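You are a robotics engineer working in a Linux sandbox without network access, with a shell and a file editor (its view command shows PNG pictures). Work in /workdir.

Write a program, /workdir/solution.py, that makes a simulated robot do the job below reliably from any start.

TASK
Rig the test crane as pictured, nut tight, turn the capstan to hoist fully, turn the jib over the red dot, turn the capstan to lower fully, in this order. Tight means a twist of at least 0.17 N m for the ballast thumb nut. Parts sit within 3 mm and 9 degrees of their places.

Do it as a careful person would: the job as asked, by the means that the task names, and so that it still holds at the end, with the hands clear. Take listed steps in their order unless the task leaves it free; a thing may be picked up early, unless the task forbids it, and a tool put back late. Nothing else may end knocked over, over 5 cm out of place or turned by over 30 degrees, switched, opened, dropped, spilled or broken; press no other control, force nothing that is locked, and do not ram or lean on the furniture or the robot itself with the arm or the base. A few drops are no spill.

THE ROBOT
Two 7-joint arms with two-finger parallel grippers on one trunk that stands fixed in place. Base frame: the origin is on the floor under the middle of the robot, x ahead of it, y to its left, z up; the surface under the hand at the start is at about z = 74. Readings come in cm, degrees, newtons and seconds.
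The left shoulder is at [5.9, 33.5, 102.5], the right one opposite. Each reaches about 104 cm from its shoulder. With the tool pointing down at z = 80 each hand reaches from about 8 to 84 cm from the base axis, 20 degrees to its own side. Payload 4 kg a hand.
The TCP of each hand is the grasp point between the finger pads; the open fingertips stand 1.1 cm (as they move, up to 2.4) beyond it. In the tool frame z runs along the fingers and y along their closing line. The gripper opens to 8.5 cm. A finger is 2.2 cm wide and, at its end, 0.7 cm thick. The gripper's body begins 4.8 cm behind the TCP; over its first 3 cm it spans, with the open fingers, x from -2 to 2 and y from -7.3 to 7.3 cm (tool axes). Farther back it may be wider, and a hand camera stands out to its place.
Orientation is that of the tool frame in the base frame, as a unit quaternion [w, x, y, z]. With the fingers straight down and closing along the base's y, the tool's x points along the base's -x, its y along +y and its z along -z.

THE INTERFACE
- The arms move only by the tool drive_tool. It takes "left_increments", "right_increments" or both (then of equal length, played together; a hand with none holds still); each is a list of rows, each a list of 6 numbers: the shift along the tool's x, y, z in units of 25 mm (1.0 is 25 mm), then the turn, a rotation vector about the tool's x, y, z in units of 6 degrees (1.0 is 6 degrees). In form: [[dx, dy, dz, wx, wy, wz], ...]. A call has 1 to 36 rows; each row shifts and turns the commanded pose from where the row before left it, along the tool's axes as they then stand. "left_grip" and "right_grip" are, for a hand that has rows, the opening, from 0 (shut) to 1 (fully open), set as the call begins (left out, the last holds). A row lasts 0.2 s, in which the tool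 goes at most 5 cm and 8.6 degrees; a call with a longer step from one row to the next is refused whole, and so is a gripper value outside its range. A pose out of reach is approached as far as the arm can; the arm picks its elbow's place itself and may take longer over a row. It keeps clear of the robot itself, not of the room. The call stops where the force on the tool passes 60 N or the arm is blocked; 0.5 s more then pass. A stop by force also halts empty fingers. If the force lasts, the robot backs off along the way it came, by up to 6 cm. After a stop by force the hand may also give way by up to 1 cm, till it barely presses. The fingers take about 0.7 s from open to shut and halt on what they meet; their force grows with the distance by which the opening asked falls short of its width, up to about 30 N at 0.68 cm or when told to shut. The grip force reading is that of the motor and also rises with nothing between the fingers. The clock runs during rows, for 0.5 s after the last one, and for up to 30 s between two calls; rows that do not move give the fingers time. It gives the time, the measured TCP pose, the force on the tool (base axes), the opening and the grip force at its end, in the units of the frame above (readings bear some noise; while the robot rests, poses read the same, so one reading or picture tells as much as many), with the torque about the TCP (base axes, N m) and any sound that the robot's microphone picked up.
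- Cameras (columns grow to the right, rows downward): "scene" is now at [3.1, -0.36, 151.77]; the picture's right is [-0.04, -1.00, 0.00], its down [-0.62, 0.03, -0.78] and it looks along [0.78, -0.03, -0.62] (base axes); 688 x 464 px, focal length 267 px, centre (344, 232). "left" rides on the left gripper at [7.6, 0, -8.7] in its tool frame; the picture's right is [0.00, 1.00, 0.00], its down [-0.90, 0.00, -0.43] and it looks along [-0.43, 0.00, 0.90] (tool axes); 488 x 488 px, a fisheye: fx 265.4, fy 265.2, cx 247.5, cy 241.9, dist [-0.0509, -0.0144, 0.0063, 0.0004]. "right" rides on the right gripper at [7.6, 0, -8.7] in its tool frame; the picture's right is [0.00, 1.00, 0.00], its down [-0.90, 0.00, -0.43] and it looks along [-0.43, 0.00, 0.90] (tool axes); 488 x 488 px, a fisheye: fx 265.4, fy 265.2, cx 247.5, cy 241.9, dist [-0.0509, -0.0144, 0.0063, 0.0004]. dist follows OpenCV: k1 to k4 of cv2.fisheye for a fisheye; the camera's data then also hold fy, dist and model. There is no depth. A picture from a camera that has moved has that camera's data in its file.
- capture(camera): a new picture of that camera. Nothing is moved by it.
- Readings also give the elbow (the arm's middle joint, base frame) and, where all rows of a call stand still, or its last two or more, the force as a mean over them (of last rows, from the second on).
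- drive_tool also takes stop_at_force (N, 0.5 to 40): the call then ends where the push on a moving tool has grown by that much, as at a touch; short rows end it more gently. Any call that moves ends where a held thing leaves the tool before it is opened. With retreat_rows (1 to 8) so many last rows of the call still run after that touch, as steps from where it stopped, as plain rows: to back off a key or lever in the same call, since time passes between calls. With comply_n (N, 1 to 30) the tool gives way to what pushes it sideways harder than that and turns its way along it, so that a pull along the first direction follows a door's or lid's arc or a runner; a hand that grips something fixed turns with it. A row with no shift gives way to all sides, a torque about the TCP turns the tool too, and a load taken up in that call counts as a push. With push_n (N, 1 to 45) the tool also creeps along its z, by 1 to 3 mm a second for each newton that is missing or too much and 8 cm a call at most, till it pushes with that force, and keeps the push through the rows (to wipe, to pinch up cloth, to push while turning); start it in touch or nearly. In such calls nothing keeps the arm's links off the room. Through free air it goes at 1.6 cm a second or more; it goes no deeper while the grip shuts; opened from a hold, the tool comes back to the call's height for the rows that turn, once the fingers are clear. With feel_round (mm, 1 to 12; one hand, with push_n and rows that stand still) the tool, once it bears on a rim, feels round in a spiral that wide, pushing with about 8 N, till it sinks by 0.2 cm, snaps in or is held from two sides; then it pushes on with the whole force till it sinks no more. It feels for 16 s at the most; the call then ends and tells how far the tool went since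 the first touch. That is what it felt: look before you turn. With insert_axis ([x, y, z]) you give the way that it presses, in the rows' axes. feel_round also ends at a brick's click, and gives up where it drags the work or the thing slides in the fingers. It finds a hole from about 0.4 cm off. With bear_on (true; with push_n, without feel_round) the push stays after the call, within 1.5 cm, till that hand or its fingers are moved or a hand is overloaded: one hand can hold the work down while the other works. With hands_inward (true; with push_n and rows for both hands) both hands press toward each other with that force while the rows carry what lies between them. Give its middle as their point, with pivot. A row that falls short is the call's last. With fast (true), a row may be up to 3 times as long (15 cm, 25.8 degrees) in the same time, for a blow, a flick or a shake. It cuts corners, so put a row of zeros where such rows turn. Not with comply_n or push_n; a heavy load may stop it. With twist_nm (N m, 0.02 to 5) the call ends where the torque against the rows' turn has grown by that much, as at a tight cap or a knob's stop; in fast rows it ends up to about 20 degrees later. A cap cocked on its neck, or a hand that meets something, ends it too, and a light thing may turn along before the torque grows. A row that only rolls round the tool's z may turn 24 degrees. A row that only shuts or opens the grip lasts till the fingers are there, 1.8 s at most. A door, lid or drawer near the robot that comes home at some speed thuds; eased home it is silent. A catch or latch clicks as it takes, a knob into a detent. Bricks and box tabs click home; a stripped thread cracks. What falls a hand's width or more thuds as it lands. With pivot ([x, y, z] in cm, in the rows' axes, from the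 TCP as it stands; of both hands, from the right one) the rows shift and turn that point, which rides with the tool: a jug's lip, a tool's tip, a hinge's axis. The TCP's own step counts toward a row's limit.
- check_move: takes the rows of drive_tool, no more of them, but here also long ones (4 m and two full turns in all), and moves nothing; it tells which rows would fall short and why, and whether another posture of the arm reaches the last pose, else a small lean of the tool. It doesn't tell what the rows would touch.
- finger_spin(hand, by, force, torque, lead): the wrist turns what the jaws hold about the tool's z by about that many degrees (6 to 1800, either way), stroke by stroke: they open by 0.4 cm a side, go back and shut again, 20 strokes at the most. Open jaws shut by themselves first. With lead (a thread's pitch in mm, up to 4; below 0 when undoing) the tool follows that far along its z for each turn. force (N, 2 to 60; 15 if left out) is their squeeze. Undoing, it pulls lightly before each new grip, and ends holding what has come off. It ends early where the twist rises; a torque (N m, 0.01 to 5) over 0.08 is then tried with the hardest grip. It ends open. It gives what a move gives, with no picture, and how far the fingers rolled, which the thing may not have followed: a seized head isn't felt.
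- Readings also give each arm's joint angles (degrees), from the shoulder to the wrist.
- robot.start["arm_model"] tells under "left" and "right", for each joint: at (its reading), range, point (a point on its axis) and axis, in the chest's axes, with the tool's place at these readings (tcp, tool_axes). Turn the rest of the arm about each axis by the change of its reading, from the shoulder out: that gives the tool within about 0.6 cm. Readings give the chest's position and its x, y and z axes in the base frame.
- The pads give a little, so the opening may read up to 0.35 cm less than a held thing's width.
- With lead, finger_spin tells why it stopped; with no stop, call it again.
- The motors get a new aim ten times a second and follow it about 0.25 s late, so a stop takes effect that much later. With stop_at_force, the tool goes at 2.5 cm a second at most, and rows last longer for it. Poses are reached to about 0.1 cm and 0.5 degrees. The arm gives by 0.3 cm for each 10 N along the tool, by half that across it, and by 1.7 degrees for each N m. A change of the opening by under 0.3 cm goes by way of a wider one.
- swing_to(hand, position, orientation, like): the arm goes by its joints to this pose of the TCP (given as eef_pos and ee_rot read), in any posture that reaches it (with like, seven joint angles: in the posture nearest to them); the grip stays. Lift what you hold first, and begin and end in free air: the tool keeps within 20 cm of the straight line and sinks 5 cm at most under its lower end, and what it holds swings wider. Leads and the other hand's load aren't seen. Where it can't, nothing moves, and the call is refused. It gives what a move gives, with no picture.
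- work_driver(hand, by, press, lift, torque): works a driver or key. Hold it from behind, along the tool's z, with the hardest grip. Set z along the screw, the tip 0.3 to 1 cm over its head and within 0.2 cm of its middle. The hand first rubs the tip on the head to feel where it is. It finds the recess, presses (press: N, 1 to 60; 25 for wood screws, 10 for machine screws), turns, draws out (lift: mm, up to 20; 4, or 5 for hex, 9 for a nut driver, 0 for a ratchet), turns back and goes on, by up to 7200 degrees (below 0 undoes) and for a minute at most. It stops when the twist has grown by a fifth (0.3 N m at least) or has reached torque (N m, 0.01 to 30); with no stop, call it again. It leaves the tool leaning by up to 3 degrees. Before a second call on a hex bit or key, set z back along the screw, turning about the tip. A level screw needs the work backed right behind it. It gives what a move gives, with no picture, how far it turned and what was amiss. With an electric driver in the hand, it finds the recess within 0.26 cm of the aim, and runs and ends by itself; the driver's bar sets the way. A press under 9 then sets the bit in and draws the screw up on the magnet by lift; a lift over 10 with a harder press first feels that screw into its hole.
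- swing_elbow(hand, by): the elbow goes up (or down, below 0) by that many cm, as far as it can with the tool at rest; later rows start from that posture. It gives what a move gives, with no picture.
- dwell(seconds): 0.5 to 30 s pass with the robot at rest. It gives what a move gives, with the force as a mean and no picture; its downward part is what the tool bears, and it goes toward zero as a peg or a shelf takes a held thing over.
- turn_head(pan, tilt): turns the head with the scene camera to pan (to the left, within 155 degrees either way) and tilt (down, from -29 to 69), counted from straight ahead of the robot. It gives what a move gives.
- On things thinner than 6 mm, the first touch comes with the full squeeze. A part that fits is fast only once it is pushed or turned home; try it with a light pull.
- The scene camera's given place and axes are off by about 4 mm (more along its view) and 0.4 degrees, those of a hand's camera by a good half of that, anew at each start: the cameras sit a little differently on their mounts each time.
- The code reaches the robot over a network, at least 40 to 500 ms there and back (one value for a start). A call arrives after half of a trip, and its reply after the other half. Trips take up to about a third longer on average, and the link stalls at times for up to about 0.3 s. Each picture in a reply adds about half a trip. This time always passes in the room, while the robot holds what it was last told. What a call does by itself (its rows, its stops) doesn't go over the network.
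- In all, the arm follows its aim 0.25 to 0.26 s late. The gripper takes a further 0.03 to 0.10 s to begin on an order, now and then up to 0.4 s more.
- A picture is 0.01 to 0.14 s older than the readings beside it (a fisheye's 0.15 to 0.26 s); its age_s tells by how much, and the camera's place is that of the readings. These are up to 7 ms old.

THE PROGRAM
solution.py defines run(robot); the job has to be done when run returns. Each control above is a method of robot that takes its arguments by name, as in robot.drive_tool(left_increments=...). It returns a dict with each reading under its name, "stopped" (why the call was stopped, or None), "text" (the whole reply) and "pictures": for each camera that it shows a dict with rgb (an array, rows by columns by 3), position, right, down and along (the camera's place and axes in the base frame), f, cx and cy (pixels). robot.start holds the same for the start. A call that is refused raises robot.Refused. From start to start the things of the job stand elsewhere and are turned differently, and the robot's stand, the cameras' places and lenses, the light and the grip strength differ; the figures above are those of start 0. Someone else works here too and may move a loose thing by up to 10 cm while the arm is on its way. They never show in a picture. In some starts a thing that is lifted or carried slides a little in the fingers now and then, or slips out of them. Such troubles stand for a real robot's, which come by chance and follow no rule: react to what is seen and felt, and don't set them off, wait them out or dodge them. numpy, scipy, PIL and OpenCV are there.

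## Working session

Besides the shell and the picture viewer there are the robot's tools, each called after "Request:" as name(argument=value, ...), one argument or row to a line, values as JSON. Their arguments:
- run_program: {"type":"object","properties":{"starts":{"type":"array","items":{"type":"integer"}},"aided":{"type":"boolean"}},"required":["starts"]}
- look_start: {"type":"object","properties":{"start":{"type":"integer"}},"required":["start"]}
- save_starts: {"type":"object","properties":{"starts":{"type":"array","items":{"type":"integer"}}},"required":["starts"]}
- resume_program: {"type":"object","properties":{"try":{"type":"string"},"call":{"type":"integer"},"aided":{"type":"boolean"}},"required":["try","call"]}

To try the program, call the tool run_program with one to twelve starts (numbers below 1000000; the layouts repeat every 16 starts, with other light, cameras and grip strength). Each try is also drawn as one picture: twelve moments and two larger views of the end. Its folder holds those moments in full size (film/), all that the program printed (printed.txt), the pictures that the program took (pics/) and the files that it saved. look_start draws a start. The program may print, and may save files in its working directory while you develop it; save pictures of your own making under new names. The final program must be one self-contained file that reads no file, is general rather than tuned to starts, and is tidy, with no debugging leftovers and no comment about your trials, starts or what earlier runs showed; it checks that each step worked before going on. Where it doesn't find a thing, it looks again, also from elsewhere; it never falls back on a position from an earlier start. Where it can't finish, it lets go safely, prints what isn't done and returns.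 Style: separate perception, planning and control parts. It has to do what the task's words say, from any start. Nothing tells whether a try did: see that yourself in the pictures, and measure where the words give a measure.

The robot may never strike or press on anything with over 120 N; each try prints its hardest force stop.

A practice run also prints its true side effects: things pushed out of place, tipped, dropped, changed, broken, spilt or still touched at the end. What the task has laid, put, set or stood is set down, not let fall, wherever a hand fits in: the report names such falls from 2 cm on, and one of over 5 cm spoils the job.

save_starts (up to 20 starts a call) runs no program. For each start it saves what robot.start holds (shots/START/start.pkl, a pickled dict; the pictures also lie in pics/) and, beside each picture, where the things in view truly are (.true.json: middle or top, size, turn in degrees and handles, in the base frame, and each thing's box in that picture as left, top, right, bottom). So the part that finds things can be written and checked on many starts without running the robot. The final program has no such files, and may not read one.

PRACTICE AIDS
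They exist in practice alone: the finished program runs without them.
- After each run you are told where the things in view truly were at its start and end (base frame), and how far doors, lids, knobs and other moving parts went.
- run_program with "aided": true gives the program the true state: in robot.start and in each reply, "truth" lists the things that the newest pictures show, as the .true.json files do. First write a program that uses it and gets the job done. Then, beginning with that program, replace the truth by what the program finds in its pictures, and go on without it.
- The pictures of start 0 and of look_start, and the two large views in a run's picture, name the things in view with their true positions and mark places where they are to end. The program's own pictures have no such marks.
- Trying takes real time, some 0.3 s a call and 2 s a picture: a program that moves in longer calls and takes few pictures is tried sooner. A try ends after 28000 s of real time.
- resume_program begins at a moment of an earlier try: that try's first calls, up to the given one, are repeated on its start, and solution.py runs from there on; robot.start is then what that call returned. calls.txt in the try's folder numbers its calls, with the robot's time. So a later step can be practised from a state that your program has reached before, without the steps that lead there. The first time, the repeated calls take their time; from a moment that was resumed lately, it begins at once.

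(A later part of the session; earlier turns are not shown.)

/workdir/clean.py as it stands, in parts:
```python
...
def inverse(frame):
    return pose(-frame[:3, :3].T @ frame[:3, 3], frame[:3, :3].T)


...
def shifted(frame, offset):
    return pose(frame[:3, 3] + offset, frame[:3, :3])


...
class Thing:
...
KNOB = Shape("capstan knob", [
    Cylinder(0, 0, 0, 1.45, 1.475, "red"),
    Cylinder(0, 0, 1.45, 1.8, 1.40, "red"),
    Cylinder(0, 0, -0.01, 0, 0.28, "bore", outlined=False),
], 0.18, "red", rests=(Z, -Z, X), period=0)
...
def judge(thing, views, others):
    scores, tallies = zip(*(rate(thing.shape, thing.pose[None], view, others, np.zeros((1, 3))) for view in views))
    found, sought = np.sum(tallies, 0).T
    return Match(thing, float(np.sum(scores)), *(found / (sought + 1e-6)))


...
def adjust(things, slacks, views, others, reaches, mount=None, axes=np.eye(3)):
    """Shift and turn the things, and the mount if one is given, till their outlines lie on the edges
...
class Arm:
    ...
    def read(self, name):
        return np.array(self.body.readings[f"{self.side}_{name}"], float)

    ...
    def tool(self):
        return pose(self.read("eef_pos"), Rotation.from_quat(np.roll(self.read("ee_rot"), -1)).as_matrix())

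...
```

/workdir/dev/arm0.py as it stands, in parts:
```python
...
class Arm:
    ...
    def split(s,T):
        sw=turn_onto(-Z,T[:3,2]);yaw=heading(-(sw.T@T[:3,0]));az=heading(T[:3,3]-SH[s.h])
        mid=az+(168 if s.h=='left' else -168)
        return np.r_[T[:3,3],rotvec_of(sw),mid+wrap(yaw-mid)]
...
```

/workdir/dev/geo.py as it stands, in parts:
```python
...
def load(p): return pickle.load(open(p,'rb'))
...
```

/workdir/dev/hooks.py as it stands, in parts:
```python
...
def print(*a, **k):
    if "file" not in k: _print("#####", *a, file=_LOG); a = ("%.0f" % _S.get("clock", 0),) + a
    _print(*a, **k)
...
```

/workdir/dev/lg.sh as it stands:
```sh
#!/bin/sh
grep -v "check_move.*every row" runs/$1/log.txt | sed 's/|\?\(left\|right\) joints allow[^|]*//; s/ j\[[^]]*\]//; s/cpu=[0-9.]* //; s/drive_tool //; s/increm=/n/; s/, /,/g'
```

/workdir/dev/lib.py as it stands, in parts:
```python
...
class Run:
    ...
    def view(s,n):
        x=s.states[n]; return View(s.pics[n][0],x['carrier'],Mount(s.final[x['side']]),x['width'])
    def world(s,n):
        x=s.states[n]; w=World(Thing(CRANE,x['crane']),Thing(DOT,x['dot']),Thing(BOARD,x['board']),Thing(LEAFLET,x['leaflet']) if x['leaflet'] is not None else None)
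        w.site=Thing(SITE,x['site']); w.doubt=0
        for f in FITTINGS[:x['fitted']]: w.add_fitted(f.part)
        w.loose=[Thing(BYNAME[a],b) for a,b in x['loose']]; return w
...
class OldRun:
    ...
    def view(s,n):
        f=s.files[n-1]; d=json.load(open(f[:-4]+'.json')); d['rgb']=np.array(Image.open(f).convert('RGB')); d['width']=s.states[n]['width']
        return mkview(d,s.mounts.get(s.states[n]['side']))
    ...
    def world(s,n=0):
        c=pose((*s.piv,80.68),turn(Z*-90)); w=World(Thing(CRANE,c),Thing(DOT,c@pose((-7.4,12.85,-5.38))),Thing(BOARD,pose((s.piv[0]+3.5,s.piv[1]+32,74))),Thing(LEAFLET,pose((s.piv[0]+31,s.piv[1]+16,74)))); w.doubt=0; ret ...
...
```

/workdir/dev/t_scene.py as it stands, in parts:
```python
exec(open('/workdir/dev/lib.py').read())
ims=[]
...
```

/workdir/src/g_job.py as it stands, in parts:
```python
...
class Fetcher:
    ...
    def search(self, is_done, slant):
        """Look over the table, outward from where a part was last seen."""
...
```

```bash
cd /workdir && sh dev/lg.sh 024_start327 | awk '/fitting the capstan knob/{p=1} p' | grep -v "capture\|views>" | cut -c1-260 | head -70
```

```text
##### Now fitting the capstan knob.
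593 t=910.7 use>park>go>travel r n19 -> [34.15,-42.3,103.65,0.23,0.11,-0.11] F[0.9,0.4,-0.5] M[-0.03,0.01,0.0] w1.01 
594 t=911.9 use>park>go>travel r n2 -> [33.92,-41.95,103.98,-0.34,0.23,0.0] F[-0.2,0.0,1.0] M[0.01,-0.01,-0.03] w1.01 
595 t=913.0 use>park>reset_posture>swing swing_to r positi=[34.0,-42.0,104.0] -> [34.04,-41.98,103.97,-0.34,0.23,-0.0] F[0.3,-0.1,-0.5] M[-0.01,0.04,0.02] w1.01 
   * recognise capstan knob [79.37,24.77,75.24] yaw -8.9 tilt 13.6 ERR [0.07,-0.03,-0.06] tyaw -165.0 ttilt 17 score 22.5 col 0.97 rim 0.79 shown 1.00
605 t=927.2 advance>relay>pick>travel l n15 grip=0.61 -> [77.99,23.63,82.51,12.08,-14.58,-161.32] F[-0.1,0.3,0.3] M[0.02,-0.01,-0.01] w5.19 
606 t=928.2 advance>relay>pick>travel l n2 -> [77.98,23.46,80.97,12.62,-15.15,-160.71] F[-1.0,-0.3,-0.2] M[0.03,-0.03,0.01] w5.19 
   * judge capstan knob [79.22,24.82,75.22] yaw -8.8 tilt 13.7 ERR [-0.08,0.02,-0.08] tyaw -165.0 ttilt 17 score 9.0 col 0.96 rim 0.67 shown 1.00
608 t=929.5 advance>relay>pick>settle l n2 -> [78.27,23.77,80.05,12.0,-14.7,-161.21] F[0.4,-0.1,0.0] M[-0.02,0.02,0.01] w5.19 
609 t=930.4 advance>relay>pick>settle l n1 -> [78.09,23.75,80.06,12.59,-14.84,-161.32] F[0.3,0.5,0.2] M[0.02,-0.03,0.01] w5.19 
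610 t=932.6 advance>relay>pick>feel l n8 stop_a=4.0 -> [78.69,24.53,77.03,12.11,-14.68,-161.21] F[0.2,0.1,0.2] M[0.0,0.01,0.01] w5.19 
611 t=933.8 relay>pick>grip>set_fingers l n1 grip=0.0 -> [78.68,24.48,77.13,12.11,-14.68,-161.21] F[-0.3,-0.7,0.2] M[-0.02,0.01,-0.04] w2.99 
613 t=937.4 advance>relay>go>travel l n14 -> [44.11,-1.41,84.73,-0.22,0.12,-110.62] F[-1.5,-1.0,-0.3] M[-0.01,0.03,0.02] w2.99 
614 t=938.4 advance>relay>go>travel l n2 -> [43.95,-1.25,85.14,0.42,-0.41,-110.68] F[0.4,0.0,0.2] M[-0.04,0.0,-0.01] w2.99 
616 t=941.2 relay>set_down>go>travel l n10 -> [43.89,-1.21,82.27,25.61,14.9,-60.08] F[-0.6,-0.8,1.0] M[-0.01,0.02,-0.03] w2.99 
617 t=942.2 relay>set_down>go>travel l n2 -> [43.88,-1.18,79.03,26.15,15.15,-60.03] F[-0.4,-0.4,-0.9] M[-0.01,0.0,-0.01] w2.99 
618 t=946.1 advance>relay>set_down>feel l n20 stop_a=3.0 -> [43.89,-1.27,76.59,26.15,15.15,-60.03] F[0.2,0.2,0.6] M[0.03,-0.03,0.02] w2.99 |stopped in row 16 (left hand): TOUCH
619 t=947.1 relay>set_down>release>set_fingers l n1 grip=0.53 -> [43.89,-1.27,76.59,26.15,15.15,-60.03] F[-0.2,0.0,-0.1] M[0.0,-0.01,-0.01] w4.47 
620 t=948.5 advance>relay>set_down>withdraw l n4 -> [44.97,-3.18,80.38,26.15,15.15,-60.03] F[-0.8,-1.2,-0.2] M[0.0,0.02,-0.02] w4.47 
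622 t=952.5 use>park>go>travel l n15 -> [34.34,42.12,104.1,-0.34,0.11,0.0] F[-0.2,-0.4,-1.1] M[0.01,0.0,-0.01] w4.47 
623 t=953.5 use>park>go>travel l n2 -> [33.84,41.97,103.88,0.23,0.11,-0.11] F[0.8,0.2,-0.3] M[-0.01,0.0,0.0] w4.47 
624 t=955.8 use>park>reset_posture>swing swing_to l positi=[34.0,42.0,104.0] -> [34.05,41.96,104.01,0.23,0.11,-0.11] F[-0.3,-1.1,0.4] M[0.04,0.0,0.0] w4.47 
   * recognise capstan knob [43.41,-0.34,74.92] yaw 0.0 tilt 0.0 ERR [0.01,-0.04,0.02] tyaw -65.0 ttilt 0 score 20.8 col 0.90 rim 0.84 shown 1.00
633 t=968.1 advance>take>pick>travel r n23 grip=0.61 -> [43.32,-0.6,82.27,0.23,-0.23,179.89] F[0.1,0.5,-0.2] M[-0.02,-0.03,-0.02] w5.20 
634 t=969.1 advance>take>pick>travel r n2 -> [43.49,-0.43,80.78,-0.34,0.23,179.89] F[-0.7,0.3,0.8] M[0.01,0.0,-0.02] w5.20 
   * judge capstan knob [43.3,-0.28,74.92] yaw 0.0 tilt 0.1 ERR [-0.1,0.02,0.02] tyaw -65.0 ttilt 0 score 9.6 col 0.92 rim 0.77 shown 1.00
636 t=970.4 advance>take>pick>settle r n2 -> [43.37,-0.33,79.7,0.23,0.23,180.46] F[0.0,0.1,-0.1] M[-0.01,-0.04,-0.02] w5.20 
637 t=972.7 advance>take>pick>feel r n8 stop_a=4.0 -> [43.29,-0.21,76.66,0.11,-0.23,179.89] F[-1.4,0.4,-0.1] M[0.0,0.0,0.0] w5.20 
638 t=973.9 take>pick>grip>set_fingers r n1 grip=0.0 -> [43.31,-0.2,76.7,0.11,-0.34,179.89] F[-0.4,-0.1,-0.6] M[-0.02,0.02,0.02] w3.01 
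   * fit_held capstan knob [54.82,-9.71,94.31] yaw -96.8 tilt 0.4 ERR [0.02,-0.11,-0.29] tyaw -162.0 ttilt 1 score 8.5 col 0.98 rim 0.66 shown 1.00 HELD d[0.01,0.04,0.32,0.01,-0.02,0.0]
   * refind crane [62.48,-12.45,80.68] yaw -87.7 tilt 0.0 ERR [-0.02,0.05,-0.02] tyaw 2.3 ttilt None score 448.4 col 0.97 rim 0.81 shown 0.75
644 t=981.1 fit>line_up>go>travel r n4 -> [62.41,-9.28,90.6,0.09,-0.24,92.11] F[-0.6,-0.5,-0.4] M[0.02,0.0,0.03] w3.01 
645 t=982.1 fit>line_up>go>travel r n2 -> [62.34,-8.87,89.09,0.09,-0.24,92.51] F[0.1,-0.7,-0.1] M[0.02,-0.04,-0.04] w3.01 
   * fit_held capstan knob [62.39,-8.97,87.04] yaw -87.5 tilt 0.2 ERR [-0.01,-0.17,-0.26] tyaw -153.0 ttilt 0 score 7.3 col 0.92 rim 0.60 shown 1.00 HELD d[0.01,0.03,0.31,0.02,-0.03,-0.0]
647 t=983.4 fit>insert>settle r n2 -> [62.37,-8.96,88.02,0.16,0.33,91.94] F[-0.1,0.8,0.1] M[0.01,0.01,0.0] w3.01 
648 t=984.5 fit>insert>settle r n1 -> [62.24,-9.0,88.1,0.08,0.08,92.27] F[-0.9,-0.7,-0.5] M[-0.02,0.01,0.0] w3.01 
649 t=985.3 fit>insert>settle r n1 -> [62.37,-8.87,88.04,0.08,0.08,92.27] F[-0.1,0.3,-0.6] M[0.01,0.02,-0.01] w3.01 
650 t=986.1 fit>insert>settle r n1 -> [62.26,-8.97,88.08,0.08,0.08,92.27] F[0.6,0.7,0.0] M[-0.03,0.0,0.01] w3.01 
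651 t=987.8 insert>engage>lower>feel r n8 stop_a=4.0 -> [62.27,-8.83,87.49,0.08,0.08,92.27] F[0.5,-0.1,-0.4] M[-0.03,0.03,-0.04] w3.01 |stopped in row 5 (right hand): TOUCH
   * lower 0.5885078531982089
652 t=989.2 insert>engage>press_home>press r n4 push_n=7.0 -> [62.31,-8.81,87.48,0.08,-0.08,92.27] F[-1.4,-0.6,7.1] M[-0.04,0.04,-0.05] w3.01 
653 t=990.1 engage>press_home>press>ease r n1 -> [62.3,-8.83,87.49,0.08,-0.08,92.27] F[0.3,-0.6,2.9] M[-0.01,0.0,0.01] w3.01 
654 t=991.5 insert>engage>press_home>press r n4 push_n=12.0 -> [62.32,-8.81,87.48,0.17,-0.32,92.27] F[-1.7,-0.9,11.2] M[-0.11,0.04,-0.04] w3.01 
655 t=992.3 engage>press_home>press>ease r n1 -> [62.32,-8.78,87.48,0.01,-0.49,92.27] F[-0.8,-3.0,6.0] M[-0.13,0.04,-0.02] w3.01 
656 t=993.7 insert>engage>press_home>press r n4 push_n=18.0 -> [62.44,-8.51,87.1,0.34,-0.97,92.27] F[1.2,0.4,13.6] M[-0.02,0.0,-0.01] w2.92 
657 t=994.6 engage>press_home>press>ease r n1 -> [62.44,-8.52,87.11,0.01,-0.65,92.27] F[0.4,0.6,8.2] M[-0.03,0.03,-0.02] w2.92 
658 t=998.0 engage>press_home>resists_pull>feel r n14 stop_a=3.0 -> [62.27,-8.72,88.0,0.0,-0.16,92.27] F[0.4,0.1,0.0] M[-0.02,-0.03,0.02] w2.92 
659 t=1000.2 engage>press_home>lower>feel r n8 stop_a=4.0 -> [62.29,-8.73,87.12,0.01,-0.32,92.27] F[0.3,0.2,0.9] M[-0.01,-0.07,0.01] w2.92 |stopped in row 8 (right hand): TOUCH
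   * lower 0.21850785319821853
660 t=1001.6 insert>engage>press_home>press r n4 push_n=7.0 -> [62.32,-8.87,86.82,-0.07,-0.41,92.27] F[0.7,-1.1,5.1] M[-0.03,-0.04,-0.01] w2.92 
661 t=1002.4 engage>press_home>press>ease r n1 -> [62.3,-8.88,86.81,0.09,-0.4,92.27] F[2.5,0.0,3.0] M[0.03,-0.03,0.02] w2.92 
662 t=1003.9 insert>engage>press_home>press r n4 push_n=12.0 -> [62.31,-8.91,86.74,0.09,-0.57,92.27] F[-1.8,-1.3,11.3] M[-0.04,0.01,0.0] w2.92 
663 t=1004.7 engage>press_home>press>ease r n1 -> [62.31,-8.93,86.73,0.33,-0.16,92.27] F[1.8,0.0,6.5] M[0.03,-0.01,0.0] w2.92 
664 t=1006.1 insert>engage>press_home>press r n4 push_n=18.0 -> [62.39,-8.9,86.67,0.42,-0.56,92.19] F[-1.0,-2.3,16.8] M[0.04,0.02,0.01] w2.92 
665 t=1006.9 engage>press_home>press>ease r n1 -> [62.39,-8.9,86.68,0.42,-0.56,92.19] F[1.6,-1.7,9.9] M[0.05,-0.06,0.05] w2.92 
666 t=1009.7 engage>press_home>resists_pull>feel r n14 stop_a=3.0 -> [62.19,-8.9,86.75,0.16,0.0,92.27] F[0.1,0.7,0.5] M[0.03,-0.03,0.02] w2.92 |stopped in row 11 (right hand): TOUCH
   * engage True
667 t=1010.7 fit>release>set_fingers r n1 grip=0.44 -> [62.18,-8.9,86.76,0.16,0.0,92.27] F[-1.1,1.1,0.4] M[-0.03,0.02,-0.01] w3.71 
668 t=1012.1 fit>withdraw r n4 -> [62.3,-8.87,91.18,0.16,0.0,92.27] F[0.4,-0.1,-1.0] M[0.01,-0.01,-0.01] w3.71 
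   * refind crane [62.5,-12.45,80.67] yaw -85.1 tilt 0.0 ERR [-0.0,0.05,-0.03] tyaw 4.9 ttilt None score 808.3 col 0.97 rim 0.74 shown 0.70
   * fit_on_peg capstan knob [62.24,-9.13,84.94] yaw -85.0 tilt 0.3 ERR [0.04,-0.03,0.04] tyaw -161.0 ttilt 0 score 22.0 col 0.91 rim 0.89 shown 1.00
   * gap_on_peg 0.09015004850402875
##### Now hoisting.
   * refind crane [62.48,-12.49,80.68] yaw -85.1 tilt 0.0 ERR [-0.02,0.01,-0.02] tyaw 4.9 ttilt None score 894.7 col 0.97 rim 0.74 shown 0.96
   * refind red dot [75.28,-5.11,75.32] yaw -7.9 tilt 0.0 score 48.2 col 1.00 rim 0.98 shown 1.00
   * hook_height -1.798574390289943
692 t=1038.9 turn_capstan>come_down>go>travel r n31 grip=0.49 -> [61.99,-9.23,99.98,0.06,0.1,-238.41] F[-1.0,0.3,0.2] M[-0.03,-0.02,0.02] w4.21 
693 t=1040.4 turn_capstan>come_down>go>travel r n4 -> [62.07,-9.24,90.54,-0.11,-0.2,122.0] F[0.0,0.5,0.8] M[0.02,-0.01,-0.02] w4.21 
694 t=1041.4 wind>turn_capstan>come_down>settle r n2 -> [62.17,-8.93,89.17,-0.09,0.31,121.43] F[0.5,0.1,0.1] M[-0.03,0.04,-0.01] w4.21 
695 t=1042.5 wind>turn_capstan>come_down>settle r n1 -> [62.3,-8.94,89.13,-0.06,-0.1,121.43] F[0.1,-1.2,0.3] M[-0.01,0.07,0.0] w4.21 
```

```bash
cd /workdir && sh dev/lg.sh 024_start322 | awk '/Now hoisting/{p=1} p' | grep "twist_knob\|hook_h\|####" | cut -c1-220 | head -50; grep -n "KNOB\b" src/b_shapes.py src/e_plan.py | head -20
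```

```text
##### Now hoisting.
692 t=1070.4 wind>hook_height>views>travel r n10 grip=0.12 -> [67.99,-40.76,105.95,-0.22,-0.24,6.54] F[0.3,0.1,0.6] M[0.0,0.0,0.0] w0.93 
693 t=1072.1 wind>hook_height>views>travel r n5 -> [68.14,-40.82,89.41,-0.24,0.22,6.07] F[0.5,0.4,0.0] M[0.0,0.01,0.0] w0.93 
694 t=1072.1 hook_height>views>_look>look capture r  PIC 118
696 t=1075.3 wind>hook_height>views>travel r n9 grip=0.12 -> [53.6,-39.2,89.6,0.21,0.15,-53.75] F[-0.7,0.9,0.2] M[0.03,0.01,0.01] w0.93 
697 t=1076.4 wind>hook_height>views>travel r n2 -> [53.55,-38.97,89.42,0.15,0.05,-53.59] F[0.3,0.3,0.4] M[-0.01,0.03,0.01] w0.93 
698 t=1076.4 hook_height>views>_look>look capture r  PIC 119
   * hook_height -2.001980061393297
711 t=1096.3 wind>turn_capstan>twist_knob>set_fingers r n1 grip=0.32 -> [62.47,-9.07,86.66,0.51,-0.03,121.08] F[0.4,0.8,-1.0] M[-0.03,0.02,0.03] w2.98 
712 t=1097.2 wind>turn_capstan>twist_knob>ease r n1 -> [62.47,-9.07,86.66,0.51,-0.03,121.08] F[-0.4,0.7,-0.3] M[0.01,0.0,0.01] w2.98 
713 t=1104.1 wind>turn_capstan>twist_knob r n31 twist_=0.15 -> [62.43,-9.09,86.68,0.2,-0.11,-58.82] F[-0.3,-2.3,0.7] M[-0.03,-0.01,0.0] w2.88 
724 t=1120.4 wind>turn_capstan>twist_knob>set_fingers r n1 grip=0.32 -> [62.49,-9.1,86.66,0.0,-0.0,107.82] F[0.5,1.0,1.4] M[-0.01,0.08,0.0] w3.01 
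725 t=1121.3 wind>turn_capstan>twist_knob>ease r n1 -> [62.49,-9.1,86.66,0.0,-0.0,107.82] F[0.8,-0.5,-0.3] M[0.03,0.02,-0.04] w3.01 
726 t=1125.6 wind>turn_capstan>twist_knob r n18 twist_=0.15 -> [62.49,-9.08,86.66,-0.01,0.34,4.7] F[0.2,-1.1,0.3] M[0.08,0.01,0.01] w3.01 
727 t=1128.6 wind>turn_capstan>twist_knob r n34 twist_=0.07 -> [62.45,-9.07,86.66,-0.1,0.12,-9.98] F[-0.9,-0.6,-0.5] M[-0.01,-0.01,0.02] w3.01 |stopped in row 12 (right hand): the torque grew by the amount asked; the com
738 t=1140.4 wind>hook_height>views>travel r n7 grip=0.12 -> [51.1,-17.87,89.21,0.19,0.13,66.59] F[0.2,-0.3,-0.5] M[-0.03,-0.01,0.02] w0.91 
739 t=1141.5 wind>hook_height>views>travel r n2 -> [51.21,-17.66,89.46,0.19,0.12,66.01] F[0.3,0.4,-0.1] M[0.01,0.02,0.01] w0.91 
740 t=1141.5 hook_height>views>_look>look capture r  PIC 122
742 t=1144.7 wind>hook_height>views>travel r n9 grip=0.12 -> [48.68,-32.33,89.5,-0.36,-0.2,126.51] F[0.2,-0.4,-0.2] M[-0.06,-0.01,-0.01] w0.91 
743 t=1144.7 hook_height>views>_look>look capture r  PIC 123
   * hook_height 5.897931804074247
##### Now turning the jib.
##### Now lowering.
778 t=1194.5 wind>hook_height>views>travel r n9 grip=0.12 -> [70.04,-18.91,89.31,-0.03,0.25,-37.7] F[-0.1,1.0,-0.3] M[0.02,-0.03,0.01] w1.00 
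779 t=1194.5 hook_height>views>_look>look capture r  PIC 130
781 t=1199.9 wind>hook_height>views>travel r n20 grip=0.12 -> [61.87,1.11,96.73,0.06,-0.25,82.3] F[0.3,-0.2,0.5] M[0.01,-0.03,0.05] w1.00 
782 t=1201.2 wind>hook_height>views>travel r n3 -> [61.74,0.98,89.53,-0.16,0.01,82.13] F[-0.2,0.2,-0.2] M[0.0,0.01,-0.01] w1.00 
783 t=1201.2 hook_height>views>_look>look capture r  PIC 131
   * hook_height 5.897466095181912
792 t=1215.5 wind>turn_capstan>twist_knob>set_fingers r n1 grip=0.32 -> [59.55,-14.19,86.71,-0.47,-0.13,-59.84] F[1.0,-0.1,0.4] M[-0.02,-0.01,0.0] w2.98 
793 t=1216.6 wind>turn_capstan>twist_knob>ease r n1 -> [59.55,-14.19,86.71,-0.47,-0.13,-59.84] F[0.5,-0.3,1.2] M[0.03,0.0,0.0] w2.98 
794 t=1223.5 wind>turn_capstan>twist_knob r n31 twist_=0.15 -> [59.53,-14.18,86.72,-0.02,-0.26,-239.84] F[2.7,0.5,-0.1] M[-0.04,0.04,0.01] w2.98 
808 t=1242.4 wind>turn_capstan>twist_knob>set_fingers r n1 grip=0.32 -> [59.5,-14.1,86.66,0.0,-0.0,-44.16] F[-2.6,0.7,1.8] M[-0.02,0.03,-0.01] w2.97 
809 t=1244.1 wind>turn_capstan>twist_knob>ease r n1 -> [59.5,-14.1,86.66,-0.04,-0.11,-44.16] F[0.8,0.5,-1.3] M[-0.02,-0.03,0.02] w2.97 
810 t=1248.2 wind>turn_capstan>twist_knob r n17 twist_=0.15 -> [59.54,-14.18,87.1,-0.3,-0.41,54.67] F[-4.0,-3.3,-0.5] M[-0.05,0.09,-0.01] w2.97 |heard: pop
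811 t=1255.7 wind>turn_capstan>twist_knob r n34 twist_=0.07 -> [59.54,-14.17,86.64,0.0,-0.0,104.54] F[-1.8,-3.6,2.6] M[-0.07,0.0,0.01] w2.97 |heard: snap
822 t=1269.5 wind>hook_height>views>travel r n9 grip=0.12 -> [69.92,-19.0,89.48,0.04,0.11,-37.92] F[-0.4,0.2,0.1] M[-0.01,0.02,0.01] w1.03 
823 t=1269.5 hook_height>views>_look>look capture r  PIC 134
825 t=1275.0 wind>hook_height>views>travel r n20 grip=0.12 -> [62.19,0.65,96.93,-0.01,-0.16,81.97] F[0.7,-0.4,-0.3] M[-0.02,-0.02,-0.02] w1.03 
826 t=1276.4 wind>hook_height>views>travel r n3 -> [62.05,0.57,89.48,-0.01,-0.16,81.89] F[0.5,0.2,0.6] M[0.01,-0.02,0.0] w1.03 
827 t=1276.4 hook_height>views>_look>look capture r  PIC 135
   * hook_height -0.3025888272243833
836 t=1290.0 wind>turn_capstan>twist_knob>set_fingers r n1 grip=0.32 -> [59.51,-14.12,86.63,0.42,-0.29,-15.98] F[-1.0,-0.7,-0.6] M[0.02,-0.04,-0.02] w3.02 
837 t=1290.9 wind>turn_capstan>twist_knob>ease r n1 -> [59.51,-14.12,86.64,0.41,-0.4,-15.98] F[2.0,1.2,0.4] M[0.01,-0.03,0.0] w3.02 
838 t=1293.1 wind>turn_capstan>twist_knob r n7 twist_=0.15 -> [59.5,-14.1,86.65,0.16,-0.2,25.77] F[-0.2,0.1,0.2] M[-0.01,0.0,0.03] w3.02 
839 t=1297.0 wind>turn_capstan>twist_knob r n34 twist_=0.07 -> [59.52,-14.18,86.65,0.44,-0.43,47.65] F[1.4,-0.8,0.2] M[0.04,0.08,-0.01] w3.02 |stopped in row 16 (right hand): the torque grew by the amount asked; the comm
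851 t=1309.6 wind>hook_height>views>travel r n9 grip=0.12 -> [70.05,-18.87,89.45,-0.4,0.26,-37.45] F[0.2,-0.5,-0.7] M[0.05,0.01,0.01] w1.05 
852 t=1309.6 hook_height>views>_look>look capture r  PIC 138
854 t=1314.8 wind>hook_height>views>travel r n19 grip=0.12 -> [61.87,0.87,96.77,-0.25,-0.06,82.13] F[0.1,0.0,0.6] M[0.01,0.04,0.03] w1.05 
855 t=1316.1 wind>hook_height>views>travel r n3 -> [61.83,0.85,89.49,0.39,-0.27,82.13] F[0.1,-0.8,0.4] M[-0.02,0.04,0.0] w1.05 
src/b_shapes.py:321:KNOB = Shape("capstan knob", [
src/e_plan.py:29:    KNOB: Grip((0, 0, 0.9), (2.98, 2.98), 0.6),
src/e_plan.py:55:    Fitting(KNOB, (CAPSTAN[0], 0, 3.28), 180, 0.84),
```

```bash
cd /workdir && python3 - <<'E'
import re,glob,pickle
for f in sorted(glob.glob('runs/0[12]*_start*/log.txt')):
    if int(f[5:8])<17: continue
    pic=0
    for l in open(f):
        m=re.search(r'PIC (\d+)',l)
        if m: pic=int(m[1])
        m=re.search(r'fit_held (.*?) \[.*ERR (\[.*?\]).*score (\S+).*HELD d(\[.*\])',l)
        if m:
            e=eval(m[2]); d=eval(m[4])
            true_sink=d[2]+e[2]
            if d[2]>0.22 or true_sink>0.2: print(f[5:-8],pic,m[1],'err',e,'d',d,'true sink %.2f'%true_sink)
def loadall(p):
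    out=[]
    with open(p,'rb') as f:
        while True:
            try: out.append(pickle.load(f))
            except EOFError: return out
for n in ('024_start322','024_start335'):
  for c,a,r in loadall('runs/%s/replies.pkl'%n)[1:]:
    if not isinstance(r,str) and r.get('heard'): print(repr(r['heard']))
E
```

```text
017_start0 47 engine hood err [0.02, 0.0, -0.09] d [-0.04, -0.0, 0.73, -0.06, -0.05, -0.02] true sink 0.64
017_start0 61 exhaust stack err [-0.21, -0.09, -0.26] d [0.01, 0.03, 0.28, 0.05, 0.09, -0.0] true sink 0.02
019_start161 79 engine hood err [-0.09, -0.06, -0.21] d [-0.03, 0.02, 0.44, -0.02, -0.04, -0.02] true sink 0.23
019_start161 80 engine hood err [-0.05, 0.04, -0.07] d [-0.02, 0.01, 0.39, 0.01, -0.07, -0.06] true sink 0.32
019_start169 96 capstan knob err [-0.02, -0.16, -0.23] d [0.01, 0.01, 0.29, -0.01, -0.02, 0.0] true sink 0.06
019_start169 97 capstan knob err [-0.01, -0.14, -0.24] d [0.01, 0.01, 0.28, 0.02, -0.03, 0.0] true sink 0.04
019_start172 54 thumb nut err [-0.03, 0.01, 0.06] d [0.0, -0.01, 0.28, -0.01, 0.02, -0.0] true sink 0.34
019_start172 55 thumb nut err [-0.04, -0.03, 0.11] d [0.0, -0.02, 0.28, -0.02, 0.02, -0.0] true sink 0.39
019_start175 101 capstan knob err [0.05, -0.09, -0.29] d [0.01, -0.0, 0.27, -0.02, -0.03, 0.0] true sink -0.02
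019_start175 102 capstan knob err [-0.08, -0.12, -0.33] d [0.01, 0.0, 0.29, -0.01, -0.04, 0.0] true sink -0.04
022_start204 33 ballast slab err [0.04, 0.01, 0.03] d [0.02, 0.03, 0.19, 0.02, 0.02, 0.09] true sink 0.22
022_start212 54 thumb nut err [0.03, -0.12, -0.1] d [0.01, 0.02, 0.46, 0.03, -0.01, -0.0] true sink 0.36
023_start296 104 capstan knob err [0.05, -0.17, -0.26] d [0.02, 0.03, 0.31, 0.01, -0.0, 0.0] true sink 0.05
023_start296 105 capstan knob err [-0.01, -0.09, -0.26] d [0.02, 0.02, 0.29, 0.01, 0.0, 0.0] true sink 0.03
023_start299 26 ballast slab err [-0.14, 0.01, -0.12] d [0.05, 0.03, 0.27, 0.0, -0.17, 0.05] true sink 0.15
024_start307 63 engine hood err [0.06, 0.0, -0.11] d [-0.0, 0.01, 0.28, -0.05, 0.02, -0.01] true sink 0.17
024_start310 24 ballast slab err [-0.02, -0.05, -0.06] d [-0.03, 0.01, 0.27, -0.0, 0.05, 0.01] true sink 0.21
024_start310 25 ballast slab err [-0.09, -0.03, -0.08] d [-0.01, 0.01, 0.25, 0.01, 0.04, 0.01] true sink 0.17
024_start327 101 capstan knob err [0.02, -0.11, -0.29] d [0.01, 0.04, 0.32, 0.01, -0.02, 0.0] true sink 0.03
024_start327 102 capstan knob err [-0.01, -0.17, -0.26] d [0.01, 0.03, 0.31, 0.02, -0.03, -0.0] true sink 0.05
024_start333 93 capstan knob err [-0.03, -0.09, -0.23] d [0.0, 0.04, 0.29, 0.02, -0.03, 0.0] true sink 0.06
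024_start333 94 capstan knob err [0.07, -0.1, -0.23] d [0.01, 0.04, 0.3, -0.01, -0.04, 0.0] true sink 0.07
024_start335 69 ballast slab err [0.03, -0.05, -0.02] d [0.04, 0.03, 0.34, 0.01, -0.23, -0.0] true sink 0.32
024_start335 70 ballast slab err [0.01, -0.03, -0.1] d [0.04, 0.03, 0.34, 0.0, -0.23, 0.05] true sink 0.24
024_start335 110 cab err [-0.09, 0.0, -0.03] d [0.03, 0.02, 0.57, 0.02, -0.03, 0.06] true sink 0.54
'snap'
'snap'
'snap'
'snap'
'pop'
'snap'
'thud'
'thud'
'snap'
'snap'
'snap'
'snap'
```

```bash
cd /workdir && grep -ho "heard[^|]*" runs/*/log.txt | sort | uniq -c; sed -n 1,110p src/e_plan.py
```

```text
      1 heard: pop
    243 heard: snap
     13 heard: thud


# =============================================================================
# Planning: where the hands go, and by which way. A station is a pose of the tool as six numbers: the
# TCP's place, the tool's lean from plumb (a level rotation vector) and its yaw, which doesn't wrap.
# =============================================================================

DOWNWARD = np.diag([1.0, -1.0, -1.0])
CLEARANCE = 1.5
LOWEST_TRAVEL, HIGHEST_TRAVEL = TABLE + 5, TABLE + 38
MOST_LEAN = 66


@dataclass(frozen=True)
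class Grip:
    """The point of a part that goes between the pads, its widths there along x and y, and how far the
    fingertips reach past that point."""
    centre: tuple
    widths: tuple
    depth: float


GRIPS = {
    SLAB: Grip((0, 0, 0.6), (3.0, 5.8), 0.4),
    NUT: Grip((0, 0, 1.02), (2.38, 2.38), 0.57),
    HOOD: Grip((0, 0, 1.22), (5.0, 2.5), 0.52),
    STACK: Grip((0, 0, 1.5), (1.28, 1.28), 0.5),
    CAB: Grip((0.06, 0, 2.0), (3.84, 2.66), 0.5),
    KNOB: Grip((0, 0, 0.9), (2.98, 2.98), 0.6),
}


@dataclass(frozen=True)
class Fitting:
    """A step of the rigging: the part, its home and the tool's yaw in the crane's frame, and how far
    above its home the part meets its peg."""
    shape: Shape
    home: tuple
    yaw: float
    lead_in: float

    @property
    def part(self):
        return Thing(self.shape, pose(self.home))


FITTINGS = (
    Fitting(SLAB, (STUD[0], 0, 0.0), 90, 4.38),
    Fitting(SLAB, (STUD[0], 0, 1.2), 90, 3.18),
    Fitting(SLAB, (STUD[0], 0, 2.4), 90, 1.98),
    Fitting(NUT, (STUD[0], 0, 3.6), 180, 0.78),
    Fitting(HOOD, (2.0, 3.8, 0), 90, 0.74),
    Fitting(STACK, (3.25, 3.8, 2.45), 90, 0.75),
    Fitting(CAB, (2.7, -3.7, 0), -90, 0.72),
    Fitting(KNOB, (CAPSTAN[0], 0, 3.28), 180, 0.84),
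)


def tool_at(station):
    return pose(station[:3], turn([*station[3:5], 0]) @ turn(Z * station[5]) @ DOWNWARD)


def station_of(tool, near):
    """The station of a tool's pose, with its yaw nearest to the one given."""
    lean = swing_onto(-Z, tool[:3, 2])
    return np.r_[tool[:3, 3], lean[:2], near + wrap(heading(turn(-lean) @ tool[:3, 0]) - near)]


def lean_of(station):
    return float(np.hypot(*station[3:5]))


def offset(station, shift=(0, 0, 0), yaw=0.0):
    return station + np.r_[shift, 0, 0, yaw]


def backed(station, distance):
    return offset(station, -distance * tool_at(station)[:3, 2])


def swung(station, axis_point, angle):
    """The station carried round an upright axis."""
    rotation = turn(Z * angle)
    return np.r_[axis_point + rotation @ (station[:3] - axis_point), rotation[:2, :2] @ station[3:5],
                 station[5] + angle]


def between(start, goal, step, swing):
    """Evenly spaced stations after the start, up to the goal."""
    change = goal - start
    angle = np.hypot(lean_of(change), change[5]) * (1 + max(lean_of(start), lean_of(goal)) / 250)
    count = int(np.ceil(max(np.linalg.norm(change[:3]) / step, angle / swing, 1)))
    return [start + change * (i + 1) / count for i in range(count)]


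def grip_frame(shape, yaw, pitch=0):
    """The tool's pose in the frame of a part that it holds, and the width between the pads."""
    grip = GRIPS[shape]
    width = grip.widths[int(abs(wrap(yaw, 180)) < 45)]
    rotation = turn(Z * yaw) @ DOWNWARD @ turn(Y * pitch)
    return pose(grip.centre + (grip.depth - fingertip(width)) * rotation[:, 2], rotation), width


def end_grip_frame(shape, yaw, way_round):
    """The same for a hold from end to end, which only serves to carry a part that lies on its side."""
    width = shape.bounds.high[2] - shape.bounds.low[2]
    rotation = turn(Z * yaw) @ turn(X * 90 * way_round)
    return pose(shape.middle + (GRIPS[shape].depth - fingertip(width)) * rotation[:, 2], rotation), width
```

```bash
cd /workdir && export OMP_NUM_THREADS=1 OPENBLAS_NUM_THREADS=1 && nproc && cat > dev/tmp.py <<'E'
exec(open('/workdir/dev/lib.py').read())
from multiprocessing import Pool
def one(name):
    out=[]
    try: R=Run(name)
    except Exception as e: return out
    pic=0; rec={}
    for l in open('/workdir/runs/%s/log.txt'%name):
        m=re.search(r'PIC (\d+)',l)
        if m: pic=int(m[1])
        m=re.search(r'fit_held (.*?) \[.*ERR (\[.*?\]).*score (\S+).*HELD d(\[.*\])',l)
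        if m: rec[pic]=(eval(m[2]),eval(m[4]))
    for pic,(e,d) in rec.items():
        first=pic-1 if pic-1 in rec else pic
        held=R.held(first); view=R.view(pic); others=[R.world(pic).crane]; tool=view.carrier
        if not (d[2]>0.12 or d[2]+e[2]>0.15 or held.shape in (KNOB,)): continue
        def fit(start, sideways, sinking, tipping):
            spread = np.array([sideways, 0.03, sinking, 0.3, tipping, 0.3])
            thing, = adjust([Thing(held.shape, tool @ start)], [spread], [view], others, (6, 4, 3, 2), axes=tool[:3, :3])
            return replace(judge(thing, [view], others), thing=Thing(held.shape, inverse(tool) @ thing.pose))
        a,b=fit(held.pose,0.2,0.1,0.3),fit(shifted(held.pose,0.4*Z),0.03,0.3,0.3)
        out.append('%-13s %s %3d true %.2f | side dx %.2f dz %.2f s %.1f | sunk dz %.2f s %.1f ratio %.2f'%(held.shape.name,name,pic,d[2]+e[2],*(a.thing.middle-held.middle)[[0,2]],a.score,(b.thing.middle-held.middle)[2],b.score,b.score/a.score))
    return out
names=sorted(f.split('/')[-1] for f in glob.glob('/workdir/runs/*') if f.split('/')[-1][:3] in ('019','022','023','024'))
with Pool(4) as p: res=sum(p.map(one,names),[])
for l in sorted(res):
    if 'knob' not in l or float(l.split('sunk dz')[1].split()[0])>0.22: print(l)
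E
time python3 dev/tmp.py
```

```text
1
ballast slab  022_start204  33 true 0.22 | side dx 0.02 dz 0.19 s 25.8 | sunk dz 0.23 s 25.8 ratio 1.00
ballast slab  022_start204  34 true 0.20 | side dx 0.03 dz 0.20 s 25.7 | sunk dz 0.23 s 25.7 ratio 1.00
ballast slab  022_start205  53 true 0.17 | side dx -0.05 dz 0.11 s 25.8 | sunk dz 0.09 s 25.8 ratio 1.00
ballast slab  023_start296  38 true 0.15 | side dx 0.05 dz 0.10 s 24.2 | sunk dz 0.14 s 24.1 ratio 1.00
ballast slab  023_start297  26 true 0.11 | side dx -0.02 dz 0.13 s 27.4 | sunk dz 0.14 s 27.5 ratio 1.00
ballast slab  023_start299  25 true 0.13 | side dx 0.16 dz 0.13 s 26.7 | sunk dz 0.27 s 26.7 ratio 1.00
ballast slab  023_start299  26 true 0.15 | side dx 0.16 dz 0.14 s 26.6 | sunk dz 0.27 s 26.0 ratio 0.98
ballast slab  024_start310  24 true 0.21 | side dx -0.02 dz 0.26 s 28.2 | sunk dz 0.27 s 28.3 ratio 1.00
ballast slab  024_start310  25 true 0.17 | side dx -0.01 dz 0.25 s 27.7 | sunk dz 0.26 s 27.8 ratio 1.00
ballast slab  024_start333  29 true 0.16 | side dx 0.03 dz 0.13 s 26.1 | sunk dz 0.16 s 26.2 ratio 1.00
ballast slab  024_start333  30 true 0.08 | side dx 0.04 dz 0.14 s 25.9 | sunk dz 0.18 s 26.0 ratio 1.00
ballast slab  024_start335  69 true 0.32 | side dx 0.18 dz 0.18 s 26.9 | sunk dz 0.34 s 25.8 ratio 0.96
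ballast slab  024_start335  70 true 0.24 | side dx 0.18 dz 0.18 s 26.3 | sunk dz 0.34 s 25.3 ratio 0.96
cab           024_start327  91 true 0.15 | side dx -0.02 dz 0.16 s 16.7 | sunk dz 0.17 s 16.8 ratio 1.01
cab           024_start327  92 true 0.18 | side dx 0.06 dz 0.07 s 17.8 | sunk dz 0.12 s 18.0 ratio 1.01
cab           024_start335 110 true 0.54 | side dx -0.06 dz -0.00 s -3.4 | sunk dz 0.57 s 20.6 ratio -6.08
capstan knob  023_start296 104 true 0.05 | side dx 0.19 dz 0.10 s 8.2 | sunk dz 0.31 s 8.5 ratio 1.03
capstan knob  023_start296 105 true 0.03 | side dx 0.21 dz 0.07 s 7.3 | sunk dz 0.29 s 7.1 ratio 0.97
capstan knob  024_start307  93 true -0.48 | side dx -0.16 dz -0.17 s 6.6 | sunk dz 0.25 s 2.6 ratio 0.39
capstan knob  024_start327 101 true 0.03 | side dx 0.18 dz 0.12 s 8.0 | sunk dz 0.32 s 8.5 ratio 1.06
capstan knob  024_start327 102 true 0.05 | side dx 0.19 dz 0.08 s 6.7 | sunk dz 0.31 s 7.3 ratio 1.09
capstan knob  024_start333  93 true 0.06 | side dx 0.13 dz 0.12 s 7.9 | sunk dz 0.29 s 8.3 ratio 1.06
capstan knob  024_start333  94 true 0.07 | side dx 0.14 dz 0.09 s 6.8 | sunk dz 0.30 s 7.3 ratio 1.07
capstan knob  024_start335 119 true 0.04 | side dx 0.17 dz 0.06 s 8.2 | sunk dz 0.24 s 8.2 ratio 1.00
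capstan knob  024_start335 120 true 0.07 | side dx 0.16 dz 0.05 s 7.3 | sunk dz 0.23 s 7.1 ratio 0.96
engine hood   022_start212  60 true 0.11 | side dx -0.13 dz 0.21 s 22.8 | sunk dz 0.10 s 20.4 ratio 0.89
engine hood   022_start212  61 true 0.15 | side dx -0.11 dz 0.17 s 21.6 | sunk dz 0.09 s 21.0 ratio 0.97
engine hood   022_start214  62 true -0.08 | side dx -0.11 dz 0.16 s 23.2 | sunk dz 0.09 s 22.6 ratio 0.97
engine hood   023_start298  82 true -0.04 | side dx -0.09 dz 0.15 s 23.1 | sunk dz 0.10 s 22.7 ratio 0.98
engine hood   023_start303  66 true -0.14 | side dx -0.07 dz 0.14 s 21.1 | sunk dz 0.10 s 20.8 ratio 0.99
engine hood   023_start305  71 true 0.03 | side dx -0.05 dz 0.15 s 21.9 | sunk dz 0.13 s 21.6 ratio 0.99
engine hood   024_start307  62 true -0.02 | side dx -0.10 dz 0.13 s 24.8 | sunk dz 0.07 s 25.6 ratio 1.03
engine hood   024_start307  63 true 0.17 | side dx 0.07 dz 0.16 s 20.8 | sunk dz 0.28 s 21.7 ratio 1.04
engine hood   024_start309  68 true -0.03 | side dx -0.14 dz 0.14 s 19.9 | sunk dz 0.03 s 19.0 ratio 0.95
engine hood   024_start310  62 true -0.10 | side dx -0.12 dz 0.16 s 24.4 | sunk dz 0.08 s 23.4 ratio 0.96
engine hood   024_start322  81 true 0.08 | side dx -0.07 dz 0.19 s 23.5 | sunk dz 0.16 s 23.1 ratio 0.99
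engine hood   024_start331  59 true -0.04 | side dx -0.03 dz 0.16 s 21.0 | sunk dz 0.15 s 20.9 ratio 1.00
engine hood   024_start333  66 true -0.07 | side dx -0.13 dz 0.13 s 23.9 | sunk dz 0.03 s 22.3 ratio 0.93
exhaust stack 022_start204  88 true 0.17 | side dx 0.08 dz 0.03 s 0.9 | sunk dz 0.16 s 1.0 ratio 1.10
exhaust stack 022_start211  80 true 0.16 | side dx -0.11 dz -0.04 s 1.2 | sunk dz 0.36 s -1.0 ratio -0.87
exhaust stack 024_start307  72 true 0.20 | side dx 0.07 dz 0.09 s 1.2 | sunk dz 0.21 s 1.3 ratio 1.10
exhaust stack 024_start322  92 true 0.16 | side dx 0.03 dz 0.02 s 0.9 | sunk dz 0.06 s 0.9 ratio 1.03
thumb nut     022_start211  55 true 0.16 | side dx 0.00 dz -0.02 s 5.6 | sunk dz -0.02 s 5.6 ratio 1.00
thumb nut     022_start212  54 true 0.36 | side dx 0.28 dz 0.11 s 4.8 | sunk dz 0.46 s 5.1 ratio 1.06
thumb nut     023_start311  62 true 0.19 | side dx 0.03 dz -0.02 s 5.5 | sunk dz 0.01 s 5.5 ratio 1.00
thumb nut     024_start327  62 true 0.15 | side dx 0.11 dz 0.01 s 5.2 | sunk dz 0.14 s 5.3 ratio 1.02
real	0m38.845s
user	1m5.624s
sys	0m3.648s
```

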